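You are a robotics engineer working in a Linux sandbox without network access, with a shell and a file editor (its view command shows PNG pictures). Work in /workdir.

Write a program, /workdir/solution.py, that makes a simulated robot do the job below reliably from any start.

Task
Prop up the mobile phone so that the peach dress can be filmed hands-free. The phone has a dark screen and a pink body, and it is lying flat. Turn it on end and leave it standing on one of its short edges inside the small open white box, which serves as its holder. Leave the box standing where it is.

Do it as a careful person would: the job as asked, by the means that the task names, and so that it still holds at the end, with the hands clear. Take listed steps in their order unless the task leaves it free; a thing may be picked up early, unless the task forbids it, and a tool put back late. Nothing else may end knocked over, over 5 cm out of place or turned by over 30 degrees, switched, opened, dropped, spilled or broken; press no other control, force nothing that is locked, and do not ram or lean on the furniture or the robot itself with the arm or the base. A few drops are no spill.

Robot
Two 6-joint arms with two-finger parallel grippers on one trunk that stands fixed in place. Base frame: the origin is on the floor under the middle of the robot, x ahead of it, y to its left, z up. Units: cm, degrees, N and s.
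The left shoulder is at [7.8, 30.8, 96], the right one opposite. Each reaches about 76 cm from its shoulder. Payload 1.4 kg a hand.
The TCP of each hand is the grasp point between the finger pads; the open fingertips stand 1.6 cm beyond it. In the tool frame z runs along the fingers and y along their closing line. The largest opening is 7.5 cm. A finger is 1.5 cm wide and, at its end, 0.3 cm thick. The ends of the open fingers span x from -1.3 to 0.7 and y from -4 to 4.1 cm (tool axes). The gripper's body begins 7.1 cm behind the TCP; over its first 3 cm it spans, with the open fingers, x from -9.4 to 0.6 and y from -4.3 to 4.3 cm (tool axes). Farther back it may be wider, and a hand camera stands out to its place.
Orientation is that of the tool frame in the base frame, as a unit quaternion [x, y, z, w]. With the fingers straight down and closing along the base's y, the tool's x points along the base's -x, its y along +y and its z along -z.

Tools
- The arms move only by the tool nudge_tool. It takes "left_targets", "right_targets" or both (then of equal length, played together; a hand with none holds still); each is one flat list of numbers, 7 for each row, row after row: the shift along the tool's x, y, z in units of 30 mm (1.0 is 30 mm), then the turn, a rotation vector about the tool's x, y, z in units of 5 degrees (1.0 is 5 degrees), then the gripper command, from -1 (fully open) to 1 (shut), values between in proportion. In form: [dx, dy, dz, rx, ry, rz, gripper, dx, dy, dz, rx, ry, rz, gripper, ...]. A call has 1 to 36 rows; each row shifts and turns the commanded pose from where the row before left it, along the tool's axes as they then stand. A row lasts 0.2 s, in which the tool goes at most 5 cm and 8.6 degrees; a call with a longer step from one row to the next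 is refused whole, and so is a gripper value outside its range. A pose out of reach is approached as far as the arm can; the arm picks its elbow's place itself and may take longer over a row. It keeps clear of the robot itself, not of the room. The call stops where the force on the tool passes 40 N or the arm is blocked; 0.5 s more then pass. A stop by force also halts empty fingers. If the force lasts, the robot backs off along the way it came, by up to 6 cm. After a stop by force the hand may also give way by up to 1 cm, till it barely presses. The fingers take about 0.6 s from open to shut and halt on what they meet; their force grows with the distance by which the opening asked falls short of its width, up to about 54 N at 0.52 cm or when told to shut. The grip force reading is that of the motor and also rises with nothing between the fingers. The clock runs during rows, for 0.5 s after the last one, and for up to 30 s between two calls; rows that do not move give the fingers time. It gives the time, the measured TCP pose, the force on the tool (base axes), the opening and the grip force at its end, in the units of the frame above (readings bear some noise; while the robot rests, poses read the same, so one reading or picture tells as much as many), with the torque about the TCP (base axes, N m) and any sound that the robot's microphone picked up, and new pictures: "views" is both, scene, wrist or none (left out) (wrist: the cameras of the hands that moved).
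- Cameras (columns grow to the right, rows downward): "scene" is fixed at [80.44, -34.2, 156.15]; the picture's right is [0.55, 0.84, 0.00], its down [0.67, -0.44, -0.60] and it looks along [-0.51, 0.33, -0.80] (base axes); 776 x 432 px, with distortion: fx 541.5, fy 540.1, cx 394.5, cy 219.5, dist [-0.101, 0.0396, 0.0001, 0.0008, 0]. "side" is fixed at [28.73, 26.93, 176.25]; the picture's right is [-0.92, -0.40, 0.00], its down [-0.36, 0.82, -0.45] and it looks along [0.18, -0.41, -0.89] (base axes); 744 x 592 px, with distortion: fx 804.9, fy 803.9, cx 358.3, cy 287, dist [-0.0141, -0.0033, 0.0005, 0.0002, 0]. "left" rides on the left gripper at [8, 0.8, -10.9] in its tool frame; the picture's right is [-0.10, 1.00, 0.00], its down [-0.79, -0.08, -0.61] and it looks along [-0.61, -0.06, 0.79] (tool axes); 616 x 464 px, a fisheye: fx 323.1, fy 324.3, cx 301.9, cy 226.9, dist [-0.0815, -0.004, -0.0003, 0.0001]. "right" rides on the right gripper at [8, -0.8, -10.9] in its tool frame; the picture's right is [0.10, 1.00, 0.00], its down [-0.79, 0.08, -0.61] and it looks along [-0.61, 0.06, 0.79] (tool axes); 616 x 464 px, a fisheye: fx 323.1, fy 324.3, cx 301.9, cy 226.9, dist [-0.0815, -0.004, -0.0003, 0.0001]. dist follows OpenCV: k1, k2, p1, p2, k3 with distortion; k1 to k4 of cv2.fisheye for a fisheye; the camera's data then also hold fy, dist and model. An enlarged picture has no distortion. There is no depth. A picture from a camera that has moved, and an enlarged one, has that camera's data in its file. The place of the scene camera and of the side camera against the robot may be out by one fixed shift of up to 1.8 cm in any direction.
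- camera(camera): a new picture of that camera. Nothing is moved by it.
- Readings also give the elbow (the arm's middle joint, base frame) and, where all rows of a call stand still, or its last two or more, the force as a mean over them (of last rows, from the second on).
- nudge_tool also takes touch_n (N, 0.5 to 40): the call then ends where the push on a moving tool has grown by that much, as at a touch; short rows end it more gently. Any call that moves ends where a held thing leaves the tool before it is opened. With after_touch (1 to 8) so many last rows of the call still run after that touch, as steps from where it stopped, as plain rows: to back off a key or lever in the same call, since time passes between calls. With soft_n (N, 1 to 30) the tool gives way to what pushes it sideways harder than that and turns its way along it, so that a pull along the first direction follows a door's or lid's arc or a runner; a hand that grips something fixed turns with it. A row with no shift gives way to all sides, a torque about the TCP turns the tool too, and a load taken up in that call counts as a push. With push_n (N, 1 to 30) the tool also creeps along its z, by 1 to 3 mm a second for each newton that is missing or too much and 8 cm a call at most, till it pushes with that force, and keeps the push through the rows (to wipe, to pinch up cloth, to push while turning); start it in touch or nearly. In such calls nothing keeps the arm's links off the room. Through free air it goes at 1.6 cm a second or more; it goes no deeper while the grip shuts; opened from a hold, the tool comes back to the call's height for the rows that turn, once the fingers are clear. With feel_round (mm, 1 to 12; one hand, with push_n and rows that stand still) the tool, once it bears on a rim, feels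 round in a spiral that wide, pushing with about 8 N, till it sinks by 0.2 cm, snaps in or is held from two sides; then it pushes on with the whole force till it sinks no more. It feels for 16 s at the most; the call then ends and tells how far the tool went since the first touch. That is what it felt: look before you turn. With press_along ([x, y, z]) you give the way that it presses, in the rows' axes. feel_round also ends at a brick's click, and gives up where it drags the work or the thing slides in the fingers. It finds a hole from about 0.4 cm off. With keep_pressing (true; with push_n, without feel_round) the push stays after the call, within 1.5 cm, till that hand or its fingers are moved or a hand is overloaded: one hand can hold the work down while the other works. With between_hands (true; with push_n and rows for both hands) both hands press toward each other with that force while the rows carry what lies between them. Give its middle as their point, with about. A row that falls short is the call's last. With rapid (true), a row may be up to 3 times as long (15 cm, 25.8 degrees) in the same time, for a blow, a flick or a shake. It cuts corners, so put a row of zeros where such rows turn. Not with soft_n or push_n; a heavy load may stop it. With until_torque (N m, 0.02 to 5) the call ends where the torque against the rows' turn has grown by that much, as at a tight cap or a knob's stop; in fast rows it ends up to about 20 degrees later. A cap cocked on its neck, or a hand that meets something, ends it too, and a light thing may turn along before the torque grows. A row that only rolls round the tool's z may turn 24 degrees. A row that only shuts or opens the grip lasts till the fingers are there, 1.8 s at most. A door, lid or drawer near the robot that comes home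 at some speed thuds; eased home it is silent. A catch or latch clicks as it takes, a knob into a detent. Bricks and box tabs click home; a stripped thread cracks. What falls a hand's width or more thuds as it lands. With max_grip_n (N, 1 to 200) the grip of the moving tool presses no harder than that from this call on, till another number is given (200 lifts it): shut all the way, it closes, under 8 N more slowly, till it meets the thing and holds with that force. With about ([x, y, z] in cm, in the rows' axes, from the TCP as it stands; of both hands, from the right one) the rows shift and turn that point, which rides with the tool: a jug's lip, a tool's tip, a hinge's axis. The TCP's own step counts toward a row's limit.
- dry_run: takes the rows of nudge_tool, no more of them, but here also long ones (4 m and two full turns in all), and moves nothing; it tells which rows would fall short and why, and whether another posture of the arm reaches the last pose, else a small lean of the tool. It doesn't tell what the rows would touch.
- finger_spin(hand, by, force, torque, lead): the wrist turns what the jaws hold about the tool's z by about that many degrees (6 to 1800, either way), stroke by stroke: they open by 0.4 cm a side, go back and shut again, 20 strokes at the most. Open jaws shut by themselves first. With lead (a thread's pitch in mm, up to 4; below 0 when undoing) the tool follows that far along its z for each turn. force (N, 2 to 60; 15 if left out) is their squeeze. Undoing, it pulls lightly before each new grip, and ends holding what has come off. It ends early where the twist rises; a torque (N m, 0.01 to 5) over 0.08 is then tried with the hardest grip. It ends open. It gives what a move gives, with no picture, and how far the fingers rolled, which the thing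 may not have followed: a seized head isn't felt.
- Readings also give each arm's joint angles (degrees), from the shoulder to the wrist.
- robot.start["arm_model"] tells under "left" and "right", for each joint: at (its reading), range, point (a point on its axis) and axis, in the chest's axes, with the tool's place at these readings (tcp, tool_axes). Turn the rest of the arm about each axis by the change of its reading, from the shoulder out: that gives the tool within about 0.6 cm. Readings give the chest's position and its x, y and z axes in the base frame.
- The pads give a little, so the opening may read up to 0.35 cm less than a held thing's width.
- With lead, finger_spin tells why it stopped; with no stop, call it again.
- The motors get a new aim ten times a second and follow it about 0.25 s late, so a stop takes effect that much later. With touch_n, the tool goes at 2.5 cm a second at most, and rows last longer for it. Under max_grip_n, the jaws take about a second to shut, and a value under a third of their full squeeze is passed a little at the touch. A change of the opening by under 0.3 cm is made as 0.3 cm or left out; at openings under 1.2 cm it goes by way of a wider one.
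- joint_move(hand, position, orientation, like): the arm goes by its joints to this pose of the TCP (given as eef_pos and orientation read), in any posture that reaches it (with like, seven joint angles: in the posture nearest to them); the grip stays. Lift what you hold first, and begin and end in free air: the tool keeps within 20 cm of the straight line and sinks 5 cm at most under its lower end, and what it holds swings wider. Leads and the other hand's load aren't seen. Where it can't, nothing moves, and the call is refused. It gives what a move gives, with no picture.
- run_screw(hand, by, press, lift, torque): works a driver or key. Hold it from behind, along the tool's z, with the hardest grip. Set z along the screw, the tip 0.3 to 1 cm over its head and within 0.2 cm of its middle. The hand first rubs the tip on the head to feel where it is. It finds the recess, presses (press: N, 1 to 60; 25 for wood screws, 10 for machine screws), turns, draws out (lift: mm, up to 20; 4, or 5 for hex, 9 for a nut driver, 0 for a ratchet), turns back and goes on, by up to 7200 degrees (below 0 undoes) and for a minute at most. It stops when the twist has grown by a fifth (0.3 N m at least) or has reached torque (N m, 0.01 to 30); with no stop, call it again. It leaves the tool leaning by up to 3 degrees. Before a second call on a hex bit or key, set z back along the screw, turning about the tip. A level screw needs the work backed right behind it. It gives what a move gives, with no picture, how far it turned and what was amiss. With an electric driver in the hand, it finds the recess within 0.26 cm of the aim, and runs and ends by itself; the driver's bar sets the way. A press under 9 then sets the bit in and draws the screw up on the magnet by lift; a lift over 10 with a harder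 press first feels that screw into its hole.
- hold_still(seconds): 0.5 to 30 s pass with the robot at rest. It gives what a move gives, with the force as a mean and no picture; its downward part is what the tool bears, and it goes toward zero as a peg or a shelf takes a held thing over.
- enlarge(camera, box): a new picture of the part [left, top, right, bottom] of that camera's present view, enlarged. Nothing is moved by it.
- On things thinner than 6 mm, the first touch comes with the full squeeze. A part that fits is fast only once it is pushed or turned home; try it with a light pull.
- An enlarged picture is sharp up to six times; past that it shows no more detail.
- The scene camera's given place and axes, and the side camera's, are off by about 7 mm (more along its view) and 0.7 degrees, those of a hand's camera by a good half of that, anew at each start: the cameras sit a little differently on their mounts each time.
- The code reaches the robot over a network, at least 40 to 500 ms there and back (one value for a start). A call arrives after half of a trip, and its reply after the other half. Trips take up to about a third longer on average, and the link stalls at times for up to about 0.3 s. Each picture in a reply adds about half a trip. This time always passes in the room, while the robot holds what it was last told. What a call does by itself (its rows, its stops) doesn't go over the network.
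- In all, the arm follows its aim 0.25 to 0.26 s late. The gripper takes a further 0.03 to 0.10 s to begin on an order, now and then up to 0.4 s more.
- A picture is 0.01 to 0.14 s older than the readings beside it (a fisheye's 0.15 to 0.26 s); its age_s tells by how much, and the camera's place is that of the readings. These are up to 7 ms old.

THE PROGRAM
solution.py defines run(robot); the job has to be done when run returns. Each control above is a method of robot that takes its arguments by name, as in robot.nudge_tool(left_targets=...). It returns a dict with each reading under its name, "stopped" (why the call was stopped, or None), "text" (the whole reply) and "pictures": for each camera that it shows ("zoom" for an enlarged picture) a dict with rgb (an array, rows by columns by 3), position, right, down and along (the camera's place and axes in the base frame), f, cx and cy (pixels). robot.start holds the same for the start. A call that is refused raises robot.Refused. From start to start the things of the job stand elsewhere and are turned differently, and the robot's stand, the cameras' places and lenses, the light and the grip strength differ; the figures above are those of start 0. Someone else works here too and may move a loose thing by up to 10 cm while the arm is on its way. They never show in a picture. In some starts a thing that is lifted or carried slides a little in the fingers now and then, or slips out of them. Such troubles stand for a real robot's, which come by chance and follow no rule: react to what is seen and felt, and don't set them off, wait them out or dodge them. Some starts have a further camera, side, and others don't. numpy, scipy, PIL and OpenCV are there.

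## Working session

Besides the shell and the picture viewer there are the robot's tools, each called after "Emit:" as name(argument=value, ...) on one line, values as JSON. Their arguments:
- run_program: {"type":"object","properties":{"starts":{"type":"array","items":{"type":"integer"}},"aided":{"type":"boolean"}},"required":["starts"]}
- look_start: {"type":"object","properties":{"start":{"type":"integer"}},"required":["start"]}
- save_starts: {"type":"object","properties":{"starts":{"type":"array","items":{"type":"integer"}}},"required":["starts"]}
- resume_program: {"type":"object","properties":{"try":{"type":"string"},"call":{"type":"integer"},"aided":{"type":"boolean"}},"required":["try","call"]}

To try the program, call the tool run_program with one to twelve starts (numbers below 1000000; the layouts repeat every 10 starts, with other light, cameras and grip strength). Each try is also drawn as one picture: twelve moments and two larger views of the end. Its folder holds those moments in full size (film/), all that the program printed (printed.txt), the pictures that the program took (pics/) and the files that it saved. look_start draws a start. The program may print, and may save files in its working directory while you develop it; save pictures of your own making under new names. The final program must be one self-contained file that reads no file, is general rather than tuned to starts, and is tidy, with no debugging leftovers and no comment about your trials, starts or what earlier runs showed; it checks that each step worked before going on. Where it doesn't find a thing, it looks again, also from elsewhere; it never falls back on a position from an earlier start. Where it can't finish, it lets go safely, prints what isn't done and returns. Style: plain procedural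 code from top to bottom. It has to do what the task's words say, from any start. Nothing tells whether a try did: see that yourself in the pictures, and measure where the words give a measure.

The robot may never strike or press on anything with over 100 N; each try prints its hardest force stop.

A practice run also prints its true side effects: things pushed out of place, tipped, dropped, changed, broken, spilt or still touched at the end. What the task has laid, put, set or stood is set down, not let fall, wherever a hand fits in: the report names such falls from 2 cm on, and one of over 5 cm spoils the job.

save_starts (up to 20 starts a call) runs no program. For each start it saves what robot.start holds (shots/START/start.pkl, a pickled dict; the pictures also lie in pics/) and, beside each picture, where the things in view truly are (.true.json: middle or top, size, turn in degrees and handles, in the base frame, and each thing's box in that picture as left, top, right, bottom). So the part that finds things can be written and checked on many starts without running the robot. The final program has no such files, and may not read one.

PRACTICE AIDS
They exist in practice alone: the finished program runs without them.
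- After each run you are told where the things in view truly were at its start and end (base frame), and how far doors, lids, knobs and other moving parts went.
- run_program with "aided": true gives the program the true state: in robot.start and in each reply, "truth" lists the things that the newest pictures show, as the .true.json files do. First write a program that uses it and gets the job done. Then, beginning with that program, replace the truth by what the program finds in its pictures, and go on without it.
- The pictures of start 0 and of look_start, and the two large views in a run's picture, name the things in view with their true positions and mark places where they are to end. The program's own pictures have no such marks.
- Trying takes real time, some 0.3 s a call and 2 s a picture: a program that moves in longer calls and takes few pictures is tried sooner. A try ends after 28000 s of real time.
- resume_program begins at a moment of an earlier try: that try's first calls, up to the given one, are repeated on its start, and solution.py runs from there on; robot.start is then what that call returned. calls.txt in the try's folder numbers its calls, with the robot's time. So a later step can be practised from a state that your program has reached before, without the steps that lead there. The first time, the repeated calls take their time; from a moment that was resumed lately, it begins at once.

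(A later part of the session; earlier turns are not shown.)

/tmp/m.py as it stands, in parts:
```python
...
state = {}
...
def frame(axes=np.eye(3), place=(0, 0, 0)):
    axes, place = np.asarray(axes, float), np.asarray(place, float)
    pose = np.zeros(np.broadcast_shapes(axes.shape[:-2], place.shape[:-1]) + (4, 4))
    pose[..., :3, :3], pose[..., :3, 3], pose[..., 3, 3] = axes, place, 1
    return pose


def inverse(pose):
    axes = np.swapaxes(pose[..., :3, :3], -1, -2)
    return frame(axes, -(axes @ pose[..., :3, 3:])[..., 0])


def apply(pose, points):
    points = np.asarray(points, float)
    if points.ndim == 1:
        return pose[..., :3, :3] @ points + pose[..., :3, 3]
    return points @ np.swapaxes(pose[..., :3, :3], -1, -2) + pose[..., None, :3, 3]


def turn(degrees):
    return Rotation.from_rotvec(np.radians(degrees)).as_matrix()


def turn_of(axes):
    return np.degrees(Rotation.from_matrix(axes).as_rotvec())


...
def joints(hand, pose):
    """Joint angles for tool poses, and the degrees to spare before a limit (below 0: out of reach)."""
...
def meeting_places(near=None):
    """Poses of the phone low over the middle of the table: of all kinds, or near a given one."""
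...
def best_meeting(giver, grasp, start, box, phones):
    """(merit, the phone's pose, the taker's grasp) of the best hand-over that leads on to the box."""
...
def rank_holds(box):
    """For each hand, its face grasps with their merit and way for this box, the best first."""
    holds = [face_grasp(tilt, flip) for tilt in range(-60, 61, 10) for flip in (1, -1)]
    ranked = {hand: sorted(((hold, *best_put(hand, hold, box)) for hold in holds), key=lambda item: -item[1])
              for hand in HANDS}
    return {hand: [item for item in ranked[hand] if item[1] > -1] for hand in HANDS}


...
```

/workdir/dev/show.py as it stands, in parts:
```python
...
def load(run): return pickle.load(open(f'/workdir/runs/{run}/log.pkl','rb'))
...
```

```bash
cd /workdir && for s in 14 6 22; do echo == $s; sed -n '/plan/,$p' runs/012_start$s/log.txt | grep -v 'travel' | cut -c1-130 | awk '/ see /{printf "[q %s %s] ", $4, $0 ~ /xx/ ? "" : ""; next} {print}' | head -42; done
```

```text
== 14
  0.0 plan -0.6 left [-0.5  0.   0. ] [ 0.79  0.   -0.62]
 15.9 mount left 0.84 [-0.03  0.29  0.1 ] [ 0.06 -0.05 -0.1 ]
[q 0.77 ]  15.9 rolls -1.4 16 13
 15.9  stage 0 [0.75 5.2  7.89] step [-0.14 -6.85 -4.66] 5.1 spare 22 [1.8, -0.8, 0.3]
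[q 0.72 ]  19.3  stage 0 [0.55 1.73 3.94] step [-0.09 -0.1  -0.88] 1.7 spare 16 [2.4, 0.4, 2.3]
[q 0.71 ]  20.9  stage 0 [0.8  1.25 3.33] step [ 0.17  0.03 -0.37] 0.2 spare 14 [-0.7, 0.5, 1.6]
 20.9  stage 1 [0.8  1.25 3.33] step [ 0.17  0.06 -1.98] 0.2 spare 14 [-0.7, 0.5, 1.6]
[q 0.70 ]  22.9  stage 1 [ 0.74 -0.95  1.13] step [0.31 0.01 0.21] 0.2 spare 16 [-0.8, 0.6, 2.3]
 22.9  stage 2 [ 0.74 -0.95  1.13] step [ 1.02 -0.    0.19] 0.2 spare 16 [-0.8, 0.6, 2.3]
[q 0.69 ]  24.7  stage 2 [ 0.23 -1.25  0.78] step [0.45 0.14 0.58] 0.4 spare 12 [-6.8, 2.1, -0.4]
[q 0.69 ]  26.2  stage 2 [-0.05 -0.79  1.23] step [0.2  0.1  0.14] 0.5 spare 9 [5.4, -1.3, 1.0]
 26.2  stage 3 [-0.05 -0.79  1.23] step [ 0.37  0.13 -1.54] 2.6 spare 9 [5.4, -1.3, 1.0]
 28.1       TRUE phone [59.6, 11.0, 84.6] -88.0 1
[q 0.65 ]  28.1  stage 3 [ 1.31 -2.43 -0.98] step [ 1.43 -0.19  0.25] 2.4 spare 4 [-5.2, -0.4, 0.3]
 28.1  stage 4 [ 1.31 -2.43 -0.98] step [ 1.31 -0.18 -0.41] 2.4 spare 4 [-5.2, -0.4, 0.3]
 30.3  shut 0.0
 35.5       TRUE phone [68.9, 10.7, 80.5] -82.0 0
 35.5       TRUE glasses case [61.3, 10.7, 81.0] -85.0 0
[q 0.24 ] == 6
  0.0 plan 2.1 left [-0.5  0.   0. ] [ 0.79  0.   -0.62]
 14.1 mount left 0.84 [-0.64  0.24  0.51] [-0.01 -0.12 -0.03]
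[q 0.70 ]  14.1 rolls 2.5 16 7
 14.1  stage 0 [0.82 5.16 6.77] step [-0.07 -9.58 -4.45] 4.5 spare 36 [-3.1, 1.1, 0.9]
[q 0.69 ]  17.9  stage 0 [0.69 1.26 3.32] step [ 0.09  0.09 -0.35] 1.2 spare 32 [-0.1, -0.9, 2.6]
 17.9  stage 1 [0.69 1.26 3.32] step [ 0.28  0.16 -1.94] 1.2 spare 32 [-0.1, -0.9, 2.6]
[q 0.68 ]  19.8  stage 1 [ 0.51 -0.92  1.18] step [ 0.07 -0.09  0.2 ] 0.3 spare 33 [0.6, 0.2, 2.7]
 19.8  stage 2 [ 0.51 -0.92  1.18] step [ 0.77 -0.11  0.26] 0.3 spare 33 [0.6, 0.2, 2.7]
[q 0.66 ]  21.3  stage 2 [ 0.06 -1.09  0.99] step [0.28 0.15 0.44] 0.3 spare 31 [-6.3, 3.6, 0.1]
[q 0.66 ]  22.8  stage 2 [-0.   -0.68  1.32] step [0.22 0.17 0.07] 0.7 spare 28 [-9.6, 4.1, -0.9]
 22.8  stage 3 [-0.   -0.68  1.32] step [ 0.58  0.23 -1.37] 5.5 spare 28 [-9.6, 4.1, -0.9]
[q 0.61 ]  24.7  stage 3 [-0.   -1.49 -0.22] step [ 0.23 -0.06 -0.24] 0.7 spare 19 [-12.3, 5.2, 0.8]
 25.9       TRUE phone [54.5, 1.0, 84.6] -88.0 0
[q 0.62 ]  25.9  stage 3 [-0.01 -1.58 -0.32] step [ 0.2  -0.01 -0.14] 1.1 spare 19 [-7.4, 2.8, 0.2]
[q 0.69 ]  29.6 rolls 2.3 16 10
 29.6  stage 0 [0.41 3.03 4.99] step [-0.09 -8.7  -2.47] 2.0 spare 37 [8.5, -2.5, 0.4]
[q 0.70 ]  32.7  stage 0 [0.3  2.38 4.58] step [-0.22 -0.49 -1.55] 1.7 spare 31 [0.0, -0.3, 3.7]
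[q 0.69 ]  34.4  stage 0 [0.54 1.14 3.22] step [-0.05  0.   -0.25] 0.4 spare 30 [1.2, 0.0, 1.1]
 34.4  stage 1 [0.54 1.14 3.22] step [ 0.14  0.07 -1.85] 0.4 spare 30 [1.2, 0.0, 1.1]
[q 0.71 ]  36.3  stage 1 [ 0.58 -0.82  1.3 ] step [0.16 0.01 0.09] 0.7 spare 32 [-1.5, 1.1, 2.1]
 36.3  stage 2 [ 0.58 -0.82  1.3 ] step [0.86 0.01 0.15] 0.7 spare 32 [-1.5, 1.1, 2.1]
[q 0.66 ]  37.7  stage 2 [ 0.11 -1.13  0.91] step [0.29 0.11 0.5 ] 0.2 spare 29 [-9.9, 4.6, 0.2]
[q 0.66 ]  39.2  stage 2 [-0.02 -0.85  1.13] step [0.2  0.08 0.24] 0.7 spare 27 [-5.8, 2.7, -0.9]
 39.2  stage 3 [-0.02 -0.85  1.13] step [ 0.55  0.15 -1.2 ] 5.3 spare 27 [-5.8, 2.7, -0.9]
[q 0.60 ]  40.9  stage 3 [-0.02 -0.82  0.48] step [ 0.32  0.08 -0.92] 1.4 spare 18 [-9.9, 3.5, 1.7]
 42.3       TRUE phone [55.0, 0.9, 84.6] -87.0 0
 42.3       TRUE glasses case [54.5, 0.8, 81.0] -88.0 0
[q 0.60 ]  42.3  stage 3 [-0.04 -0.83  0.43] step [ 0.29  0.12 -0.88] 1.6 spare 17 [-2.0, 0.6, 3.0]
 45.9       TRUE phone [55.1, 1.5, 84.6] -88.0 0
[q 0.68 ]  45.9 rolls 2.3 16 10
 45.9  stage 0 [0.57 1.95 3.91] step [ 0.05 -8.61 -1.4 ] 2.4 spare 39 [6.4, -2.4, -0.1]
[q 0.71 ]  49.0  stage 0 [0.34 2.28 4.52] step [-0.17 -0.52 -1.47] 1.6 spare 30 [-0.4, 0.9, 2.7]
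[q 0.69 ]  50.6  stage 0 [0.53 1.12 3.15] step [-0.08 -0.08 -0.21] 0.4 spare 28 [0.4, -0.4, 3.2]
 50.6  stage 1 [0.53 1.12 3.15] step [ 0.11 -0.01 -1.8 ] 0.4 spare 28 [0.4, -0.4, 3.2]
[q 0.68 ]  52.5  stage 1 [ 0.44 -0.78  1.33] step [ 0.01 -0.04  0.06] 0.4 spare 31 [0.7, 0.1, 0.9]
 52.5  stage 2 [ 0.44 -0.78  1.33] step [ 0.71 -0.03  0.13] 0.4 spare 31 [0.7, 0.1, 0.9]
[q 0.67 ]  54.0  stage 2 [ 0.13 -1.    1.04] step [0.35 0.17 0.37] 0.3 spare 27 [-7.1, 3.9, -0.4]
[q 0.68 ]  55.5  stage 2 [-0.01 -0.74  1.28] step [0.22 0.23 0.12] 0.6 spare 26 [-7.3, 2.9, -0.7]
 55.5  stage 3 [-0.01 -0.74  1.28] step [ 0.57  0.29 -1.32] 5.6 spare 26 [-7.3, 2.9, -0.7]
[q 0.61 ]  57.4  stage 3 [-0.01 -0.88  0.45] step [ 0.33  0.31 -0.86] 1.3 spare 16 [-13.8, 4.6, 1.5]
 58.9       TRUE phone [55.6, 1.4, 84.6] -87.0 0
 58.9       TRUE glasses case [54.9, 0.7, 81.0] -87.0 0
== 22
  0.0 plan 2.8 left [-2.5  0.   0. ] [ 0.79  0.   -0.62]
 13.4 mount left 0.87 [ 0.55 -0.19 -0.64] [ 0.17 -0.02 -0.12]
[q 0.78 ]  13.4 rolls 3.3 10 4
 13.4  stage 0 [1.71 4.12 4.98] step [  1.16 -10.19  -2.63] 4.1 spare 37 [-0.8, 1.7, 0.4]
[q 0.74 ]  16.4  stage 0 [0.06 1.89 3.34] step [-0.45  0.03 -1.09] 1.6 spare 32 [1.7, 0.3, 2.5]
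[q 0.72 ]  17.7  stage 0 [0.54 0.95 2.22] step [-0.06  0.03 -0.04] 0.4 spare 34 [1.0, 0.3, 1.6]
 17.7  stage 1 [0.54 0.95 2.22] step [ 0.18 -0.04 -1.63] 0.4 spare 34 [1.0, 0.3, 1.6]
[q 0.71 ]  19.2  stage 1 [ 0.31 -0.62  0.84] step [-0.08  0.08 -0.16] 1.3 spare 36 [-1.9, 1.5, 2.7]
 19.2  stage 2 [ 0.31 -0.62  0.84] step [ 0.62  0.08 -0.09] 1.3 spare 36 [-1.9, 1.5, 2.7]
[q 0.68 ]  20.3  stage 2 [ 0.16 -0.99  0.33] step [0.39 0.29 0.33] 0.6 spare 33 [-6.6, 0.8, -0.3]
[q 0.71 ]  21.4  stage 2 [ 0.01 -0.8   0.23] step [0.16 0.01 0.29] 2.1 spare 32 [-6.3, 0.9, -1.1]
 21.4  stage 3 [ 0.01 -0.8   0.23] step [ 0.37 -0.03 -0.39] 3.9 spare 32 [-6.3, 0.9, -1.1]
[q 0.73 ]  22.4  stage 3 [-0.   -0.79 -0.26] step [ 0.2   0.   -0.17] 1.2 spare 23 [-10.6, 4.0, -1.3]
 23.3       TRUE phone [54.4, 6.0, 84.6] -88.0 0
[q 0.73 ]  23.3  stage 3 [-0.   -0.8  -0.29] step [ 0.19  0.02 -0.15] 1.4 spare 23 [-7.9, 2.6, 0.0]
[q 0.78 ]  26.6 rolls 3.3 10 4
 26.6  stage 0 [0.07 3.43 4.62] step [-0.12 -8.42 -2.2 ] 1.8 spare 35 [4.6, -1.9, -1.2]
[q 0.77 ]  29.3  stage 0 [-0.01  2.89  4.36] step [-0.42 -0.72 -2.06] 1.4 spare 31 [3.0, -0.1, 1.8]
[q 0.73 ]  30.6  stage 0 [0.46 1.26 2.6 ] step [-0.11  0.05 -0.38] 0.3 spare 34 [4.4, -1.2, 1.7]
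 30.6  stage 1 [0.46 1.26 2.6 ] step [ 0.13 -0.02 -1.97] 0.3 spare 34 [4.4, -1.2, 1.7]
[q 0.73 ]  32.1  stage 1 [ 0.37 -0.87  0.63] step [-0.03  0.14  0.07] 1.6 spare 36 [-0.4, 0.3, 1.0]
 32.1  stage 2 [ 0.37 -0.87  0.63] step [0.67 0.17 0.15] 1.6 spare 36 [-0.4, 0.3, 1.0]
[q 0.69 ]  33.2  stage 2 [ 0.14 -1.05  0.24] step [0.34 0.31 0.4 ] 0.5 spare 31 [-11.2, 3.5, -0.6]
[q 0.69 ]  34.2  stage 2 [ 0.   -0.73  0.29] step [ 0.16 -0.06  0.22] 2.2 spare 30 [0.0, 0.6, 0.0]
 34.2  stage 3 [ 0.   -0.73  0.29] step [ 0.36 -0.1  -0.46] 3.9 spare 30 [0.0, 0.6, 0.0]
[q 0.74 ]  35.3  stage 3 [ 0.01 -0.69 -0.19] step [ 0.21  0.01 -0.26] 1.3 spare 23 [-9.4, 3.1, 0.0]
[q 0.73 ]  36.2  stage 3 [-0.01 -0.83 -0.39] step [ 0.16  0.03 -0.09] 1.2 spare 22 [0.4, 0.4, 0.3]
 36.2  stage 4 [-0.01 -0.83 -0.39] step [ 0.12 -0.03 -1.3 ] 1.2 spare 22 [0.4, 0.4, 0.3]
 37.5       TRUE phone [54.8, 5.8, 84.6] -86.0 0
[q 0.74 ]  37.5  stage 4 [ 0.02 -0.88 -0.43] step [ 0.17 -0.12 -1.24] 1.6 spare 23 [5.6, -0.8, 5.9]
[q 0.73 ]  38.8  stage 4 [-0.02 -0.9  -0.43] step [ 0.14 -0.12 -1.23] 1.8 spare 24 [-5.0, 3.6, 7.6]
[q 0.72 ]  42.3 rolls 3.3 10 4
 42.3  stage 0 [-0.13  1.53  2.91] step [-0.01 -8.58 -0.4 ] 4.1 spare 38 [6.5, -1.0, 0.3]
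[q 0.78 ]  45.0  stage 0 [0.25 2.87 4.39] step [-0.13 -0.72 -2.05] 1.8 spare 33 [-0.3, -0.1, 2.0]
[q 0.74 ]  46.3  stage 0 [0.31 1.47 2.76] step [-0.27  0.08 -0.59] 0.2 spare 31 [4.3, -1.6, 1.3]
[q 0.73 ]  47.8  stage 0 [0.83 0.28 1.58] step [ 0.21 -0.05  0.63] 0.5 spare 33 [2.6, -0.6, 1.3]
[q 0.73 ]  49.5  stage 0 [0.77 0.79 1.98] step [0.13 0.   0.17] 1.0 spare 32 [5.4, -1.4, 1.4]
 49.5  stage 1 [0.77 0.79 1.98] step [ 0.37 -0.06 -1.42] 1.0 spare 32 [5.4, -1.4, 1.4]
[q 0.73 ]  50.7  stage 1 [0.31 0.25 1.62] step [-0.08  0.23 -1.  ] 0.7 spare 33 [0.3, -0.4, 2.3]
[q 0.74 ]  52.0  stage 1 [ 0.36 -0.79  0.71] step [-0.03  0.1  -0.01] 1.5 spare 35 [1.2, -0.4, 1.9]
 52.0  stage 2 [ 0.36 -0.79  0.71] step [0.66 0.15 0.06] 1.5 spare 35 [1.2, -0.4, 1.9]
[q 0.72 ]  53.1  stage 2 [ 0.53 -1.04  0.2 ] step [0.72 0.22 0.43] 0.5 spare 30 [-12.6, 3.6, -1.3]
```

```bash
cd /workdir/dev && python3 - <<'E'
from show import *
L=load('012_start14')
for e in L[4:]: print(e['n'],e['cam'],round(e['clock'],1),e['tools']['left'][:3,3], joints('left',e['tools']['left'])[0], [ (f['pose'][:3,3],turn_of(f['pose'][:3,:3]@turn(-90*Z))) for f in e.get('fits',[])])
E
python3 show.py 2 800 012_start14:10,11
```

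```text
4 left 15.9 [58.03 17.55 91.99] [  6.93  43.78  61.87  53.75  54.64 -81.7 ] []
5 left 15.9 [58.03 17.55 91.99] [  6.93  43.78  61.87  53.75  54.64 -81.7 ] [(array([58.6 , 11.23, 83.39]), array([ 0.66,  5.33, -0.91]))]
6 left 19.3 [58.4  10.7  88.42] [ 14.17  52.61  53.87  52.47  55.67 -74.6 ] [(array([59.04, 11.17, 83.61]), array([ 1.31,  5.24, -1.16]))]
7 left 20.9 [58.15 10.59 87.88] [ 14.63  53.81  52.29  54.24  56.65 -74.66] [(array([59.04, 11.19, 83.57]), array([ 1.39,  5.28, -1.17]))]
8 left 22.9 [58.3  10.69 85.7 ] [ 14.52  55.25  54.46  51.03  56.76 -74.56] [(array([59.32, 11.24, 83.58]), array([ 1.27,  5.65, -1.19]))]
9 left 24.7 [59.07 10.56 85.45] [ 14.44  58.67  48.48  54.04  56.72 -74.6 ] [(array([59.52, 11.25, 83.71]), array([ 1.27,  5.76, -1.17]))]
10 left 26.2 [59.47 10.64 85.97] [ 14.22  60.21  44.37  56.76  56.58 -74.67] [(array([59.66, 11.28, 83.8 ]), array([ 1.15,  5.76, -0.9 ]))]
11 left 28.1 [59.22 10.88 83.89] [ 13.75  67.87  33.45  64.65  55.52 -74.87] [(array([60.46, 11.2 , 83.51]), array([1.19, 5.92, 0.38]))]
12 left 35.5 [58.4  19.53 89.43] [  4.65  52.8   49.91  64.46  54.2  -84.87] [(array([64.24, 11.22, 82.45]), array([-5.67,  1.31,  2.84]))]
```

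View /workdir/v.png

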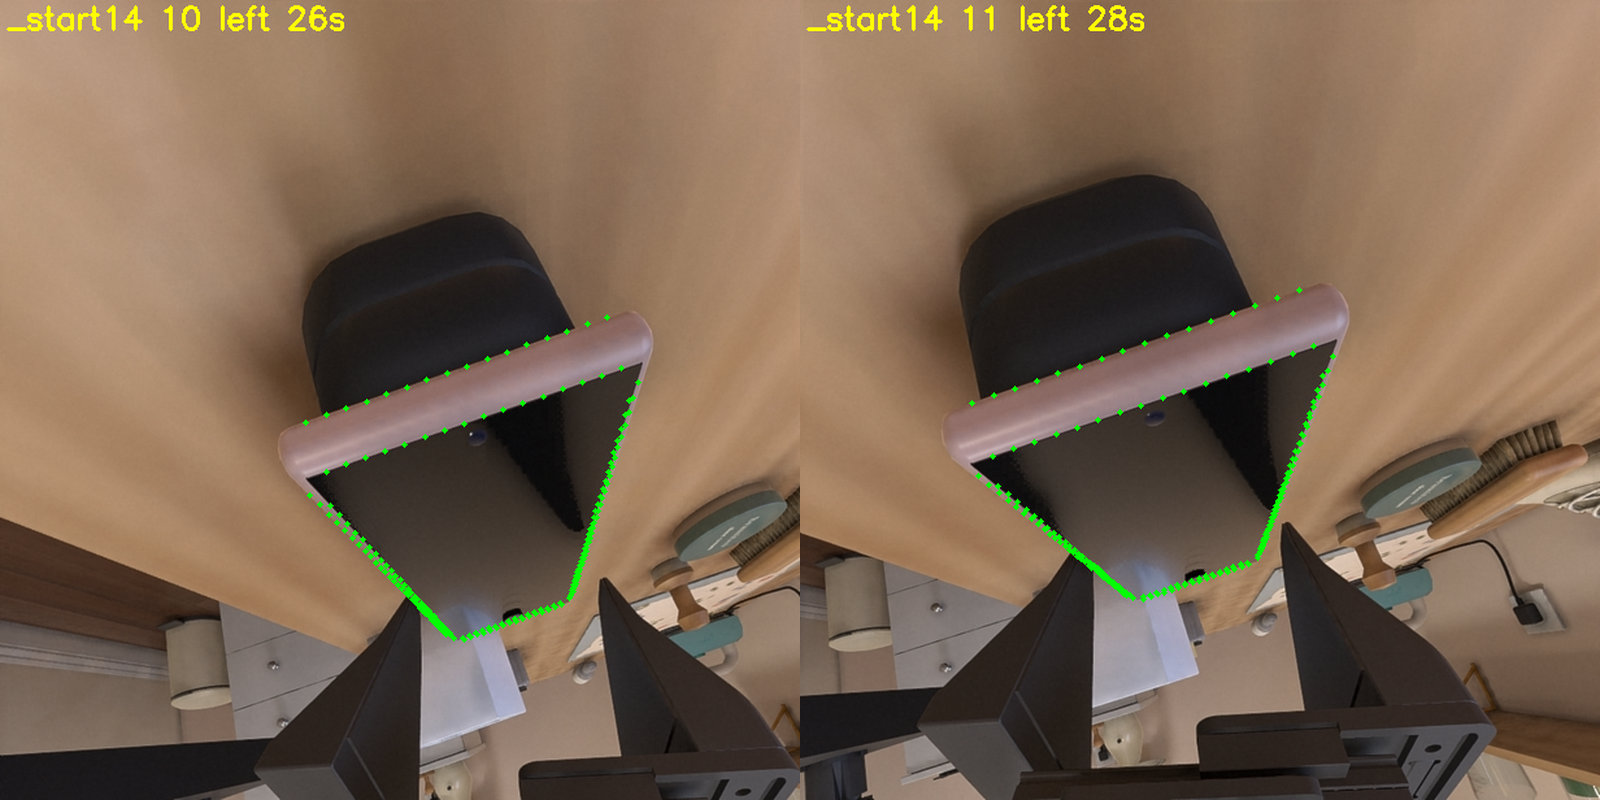

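```bash
cd /workdir/dev && python3 - <<'E'
from show import *
L=load('012_start14')
T0=None
for e in L[4:]:
    T=e['tools']['left']; v=e['pic']
    print(e['n'],apply(inverse(T),v['position']), v.get('age_s'))
print(v.keys())
E
ls ../runs/012_start14/pics | head -30 | tr '\n' ' '; sed -n '/plan/,$p' ../runs/012_start4/log.txt | cut -c1-150 | tail -22;  sed -n '/put /,$p' ../runs/012_start20/log.txt | grep -v ' reg\|holding'| cut -c1-200 | tail -8
```

```text
4 [  7.93   0.86 -10.93] 0.164
5 [  7.93   0.86 -10.93] 0.159
6 [  7.93   0.86 -10.9 ] 0.176
7 [  7.96   0.81 -10.94] 0.183
8 [  7.95   0.89 -10.94] 0.161
9 [  7.93   0.86 -10.95] 0.159
10 [  7.97   0.86 -10.93] 0.159
11 [  7.36   1.78 -11.44] 0.161
12 [  8.08   0.39 -10.78] 0.168
dict_keys(['position', 'right', 'down', 'along', 'f', 'cx', 'cy', 'age_s', 'rgb'])
000_left.json 000_left.png 000_right.json 000_right.png 000_scene.json 000_scene.png 000_side.json 000_side.png 001_zoom.json 001_zoom.png 002_zoom.json 002_zoom.png 003_zoom.json 003_zoom.png 004_zoom.json 004_zoom.png 010_zoom.json 010_zoom.png 011_zoom.json 011_zoom.png 013_zoom.json 013_zoom.png 015_zoom.json 015_zoom.png 018_zoom.json 018_zoom.png 020_zoom.json 020_zoom.png 023_zoom.json 023_zoom.png  26.9 see left 0.68 [ 0.41  0.08 -0.37] [0.11 0.16 0.86]
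 26.9  stage 3 [ 0.58 -2.02 -0.4 ] step [ 0.77  0.24 -0.17] 1.0 spare 5 [-0.4, 0.7, 0.4]
 26.9  stage 4 [ 0.58 -2.02 -0.4 ] step [ 0.65  0.26 -0.83] 1.0 spare 5 [-0.4, 0.7, 0.4]
 28.7 see left 0.63 [ 0.46 -0.17  0.62] [-0.17 -0.52 -0.75]
 28.7  stage 4 [ 0.11 -3.19 -1.45] step [0.06 0.   0.36] 0.5 spare 4 [-0.8, -0.6, 1.4]
 31.1  shut 7.25
 34.2  holding left 7.25 59.8
 34.2       TRUE phone [58.5, 18.9, 89.8] -89.0 2
 34.2 box scene 0.79 [54.96 -5.57 83.65] [  0.1   -0.03 109.02]
 34.2 box side 0.75 [53.31 -6.25 84.56] [ -0.43   0.46 108.59]
 34.2  holding left 7.25 59.8
 34.2 see left 0.69 [-0.08  0.01  0.03] [-0.19  0.31 -0.05]
 34.2 meeting -0.7 [46.09  6.38 92.14] 50.0 -1.0
 34.2 travel left -0.5 3 6 19
 42.4 stopped left stopped in row 18 (left hand): the arm was blocked; the commanded pose is now the measured one
 42.4  holding left 7.25 59.9
 42.4       TRUE phone [41.0, 8.5, 87.5] -27.0 16
 42.4 see left 0.62 [0.3  0.03 0.21] [-0.49 -0.11 -0.33]
 42.4 travel right -0.3 0 6 35
 50.5       TRUE phone [44.3, 6.2, 91.4] -28.0 10
 50.5 mount right 0.62 [ 0.02 -0.05 -0.15] [ 0.07 -0.06 -0.04]
 50.5 see right 0.24 [ 1.24 -0.1   2.96] [ 0.92 -9.16  2.  ]
 76.8       TRUE phone [43.9, -25.5, 91.3] -21.0 80
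 76.8  rel 0.61 centre [-0.97  0.4   6.35] true [-0.99  0.15  6.5 ] tilt 80 foot [ 0.21  0.14 -0.95] up [-0.16  0.04  0.99] moved [0.   0.09 0.06] [ 0.1  -0.24 -0.1 ]
 76.8   height 3.6 miss [-0.   -0.14  0.  ] 0.5 [0.0, -0.4, -0.5]
 79.5       TRUE phone [44.4, -25.5, 87.9] -21.0 80
 79.5  rel 0.62 centre [-0.5   0.13  3.01] true [-0.49  0.13  3.1 ] tilt 80 foot [ 0.57 -0.4  -4.29] up [-0.14  0.07  0.99] moved [ 0.03 -0.24  0.06] [-2.37  0.5   0.33]
 79.5   height 0.3 miss [-0.24  0.4   0.  ] 2.4 [0.0, -0.7, 1.3]
 86.3       TRUE phone [43.9, -25.8, 87.2] 4.0 63
 86.3  rel 0.39 centre [-0.85 -0.73  2.87] true [-1.01 -0.13  2.4 ] tilt 63 foot [ 2.71 -1.64 -3.56] up [-0.48  0.12  0.87] moved [-0.35 -0.86 -0.14] [ -7.03 -19.27  11.71]
```

```bash
cd /workdir/dev && python3 - <<'E'
from show import *
L=load('012_start4')
for e in L[12:]: print(e['n'],e['cam'],round(e['clock'],1),e['tools']['left'][:3,3], joints('left',e['tools']['left'])[0], e['tools']['right'][:3,3], joints('right',e['tools']['right'])[0])
e=L[17]
box=frame(turn(109*Z),[54.96,-5.57,84.85])
state['dress']=np.array([80,25,80.]);state['holds']=rank_holds(box)
g=e['grasps']['left'];T=e['tools']['left']
m=best_meeting('left',g,T,box,meeting_places())[1]
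merit,m,h=best_meeting('left',g,T,box,meeting_places(m));print(merit,m[:3,3],joints('left',m@g),(m@g)[:3,3])
E
python3 show.py 2 700 012_start4:-3,-1
```

```text
12 side 34.2 [59.72 18.12 89.01] [  6.18  70.08  16.92  82.67  54.79 -83.35] [ 27.12 -37.6  100.91] [-16.41  -0.79  98.73  82.22  90.28 -16.29]
13 scene 34.2 [59.72 18.12 89.01] [  6.18  70.08  16.92  82.67  54.79 -83.35] [ 27.12 -37.6  100.91] [-16.41  -0.79  98.73  82.22  90.28 -16.29]
14 side 34.2 [59.72 18.12 89.01] [  6.18  70.08  16.92  82.67  54.79 -83.35] [ 27.12 -37.6  100.91] [-16.41  -0.79  98.73  82.22  90.28 -16.29]
15 left 34.2 [59.72 18.12 89.01] [  6.18  70.08  16.92  82.67  54.79 -83.35] [ 27.12 -37.6  100.91] [-16.41  -0.79  98.73  82.22  90.28 -16.29]
16 left 42.4 [44.89  7.42 89.66] [32.83 28.8  88.26 39.   97.23 -0.19] [ 27.12 -37.61 100.89] [-16.43  -0.79  98.78  82.17  90.28 -16.31]
17 right 50.5 [45.25  7.19 90.1 ] [32.8  28.74 87.53 38.88 97.1  -0.32] [ 31.99   5.74 101.37] [ 69.41  12.12  99.04  31.01 121.45 -53.89]
18 right 50.5 [45.25  7.19 90.1 ] [32.8  28.74 87.53 38.88 97.1  -0.32] [ 31.99   5.74 101.37] [ 69.41  12.12  99.04  31.01 121.45 -53.89]
-0.1405917681350064 [44.    8.08 92.35] (array([ 34.07,  26.36,  87.61,  42.56, 102.43,   4.95]), np.float64(45.43781382135169)) [44.21  8.05 91.63]
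```

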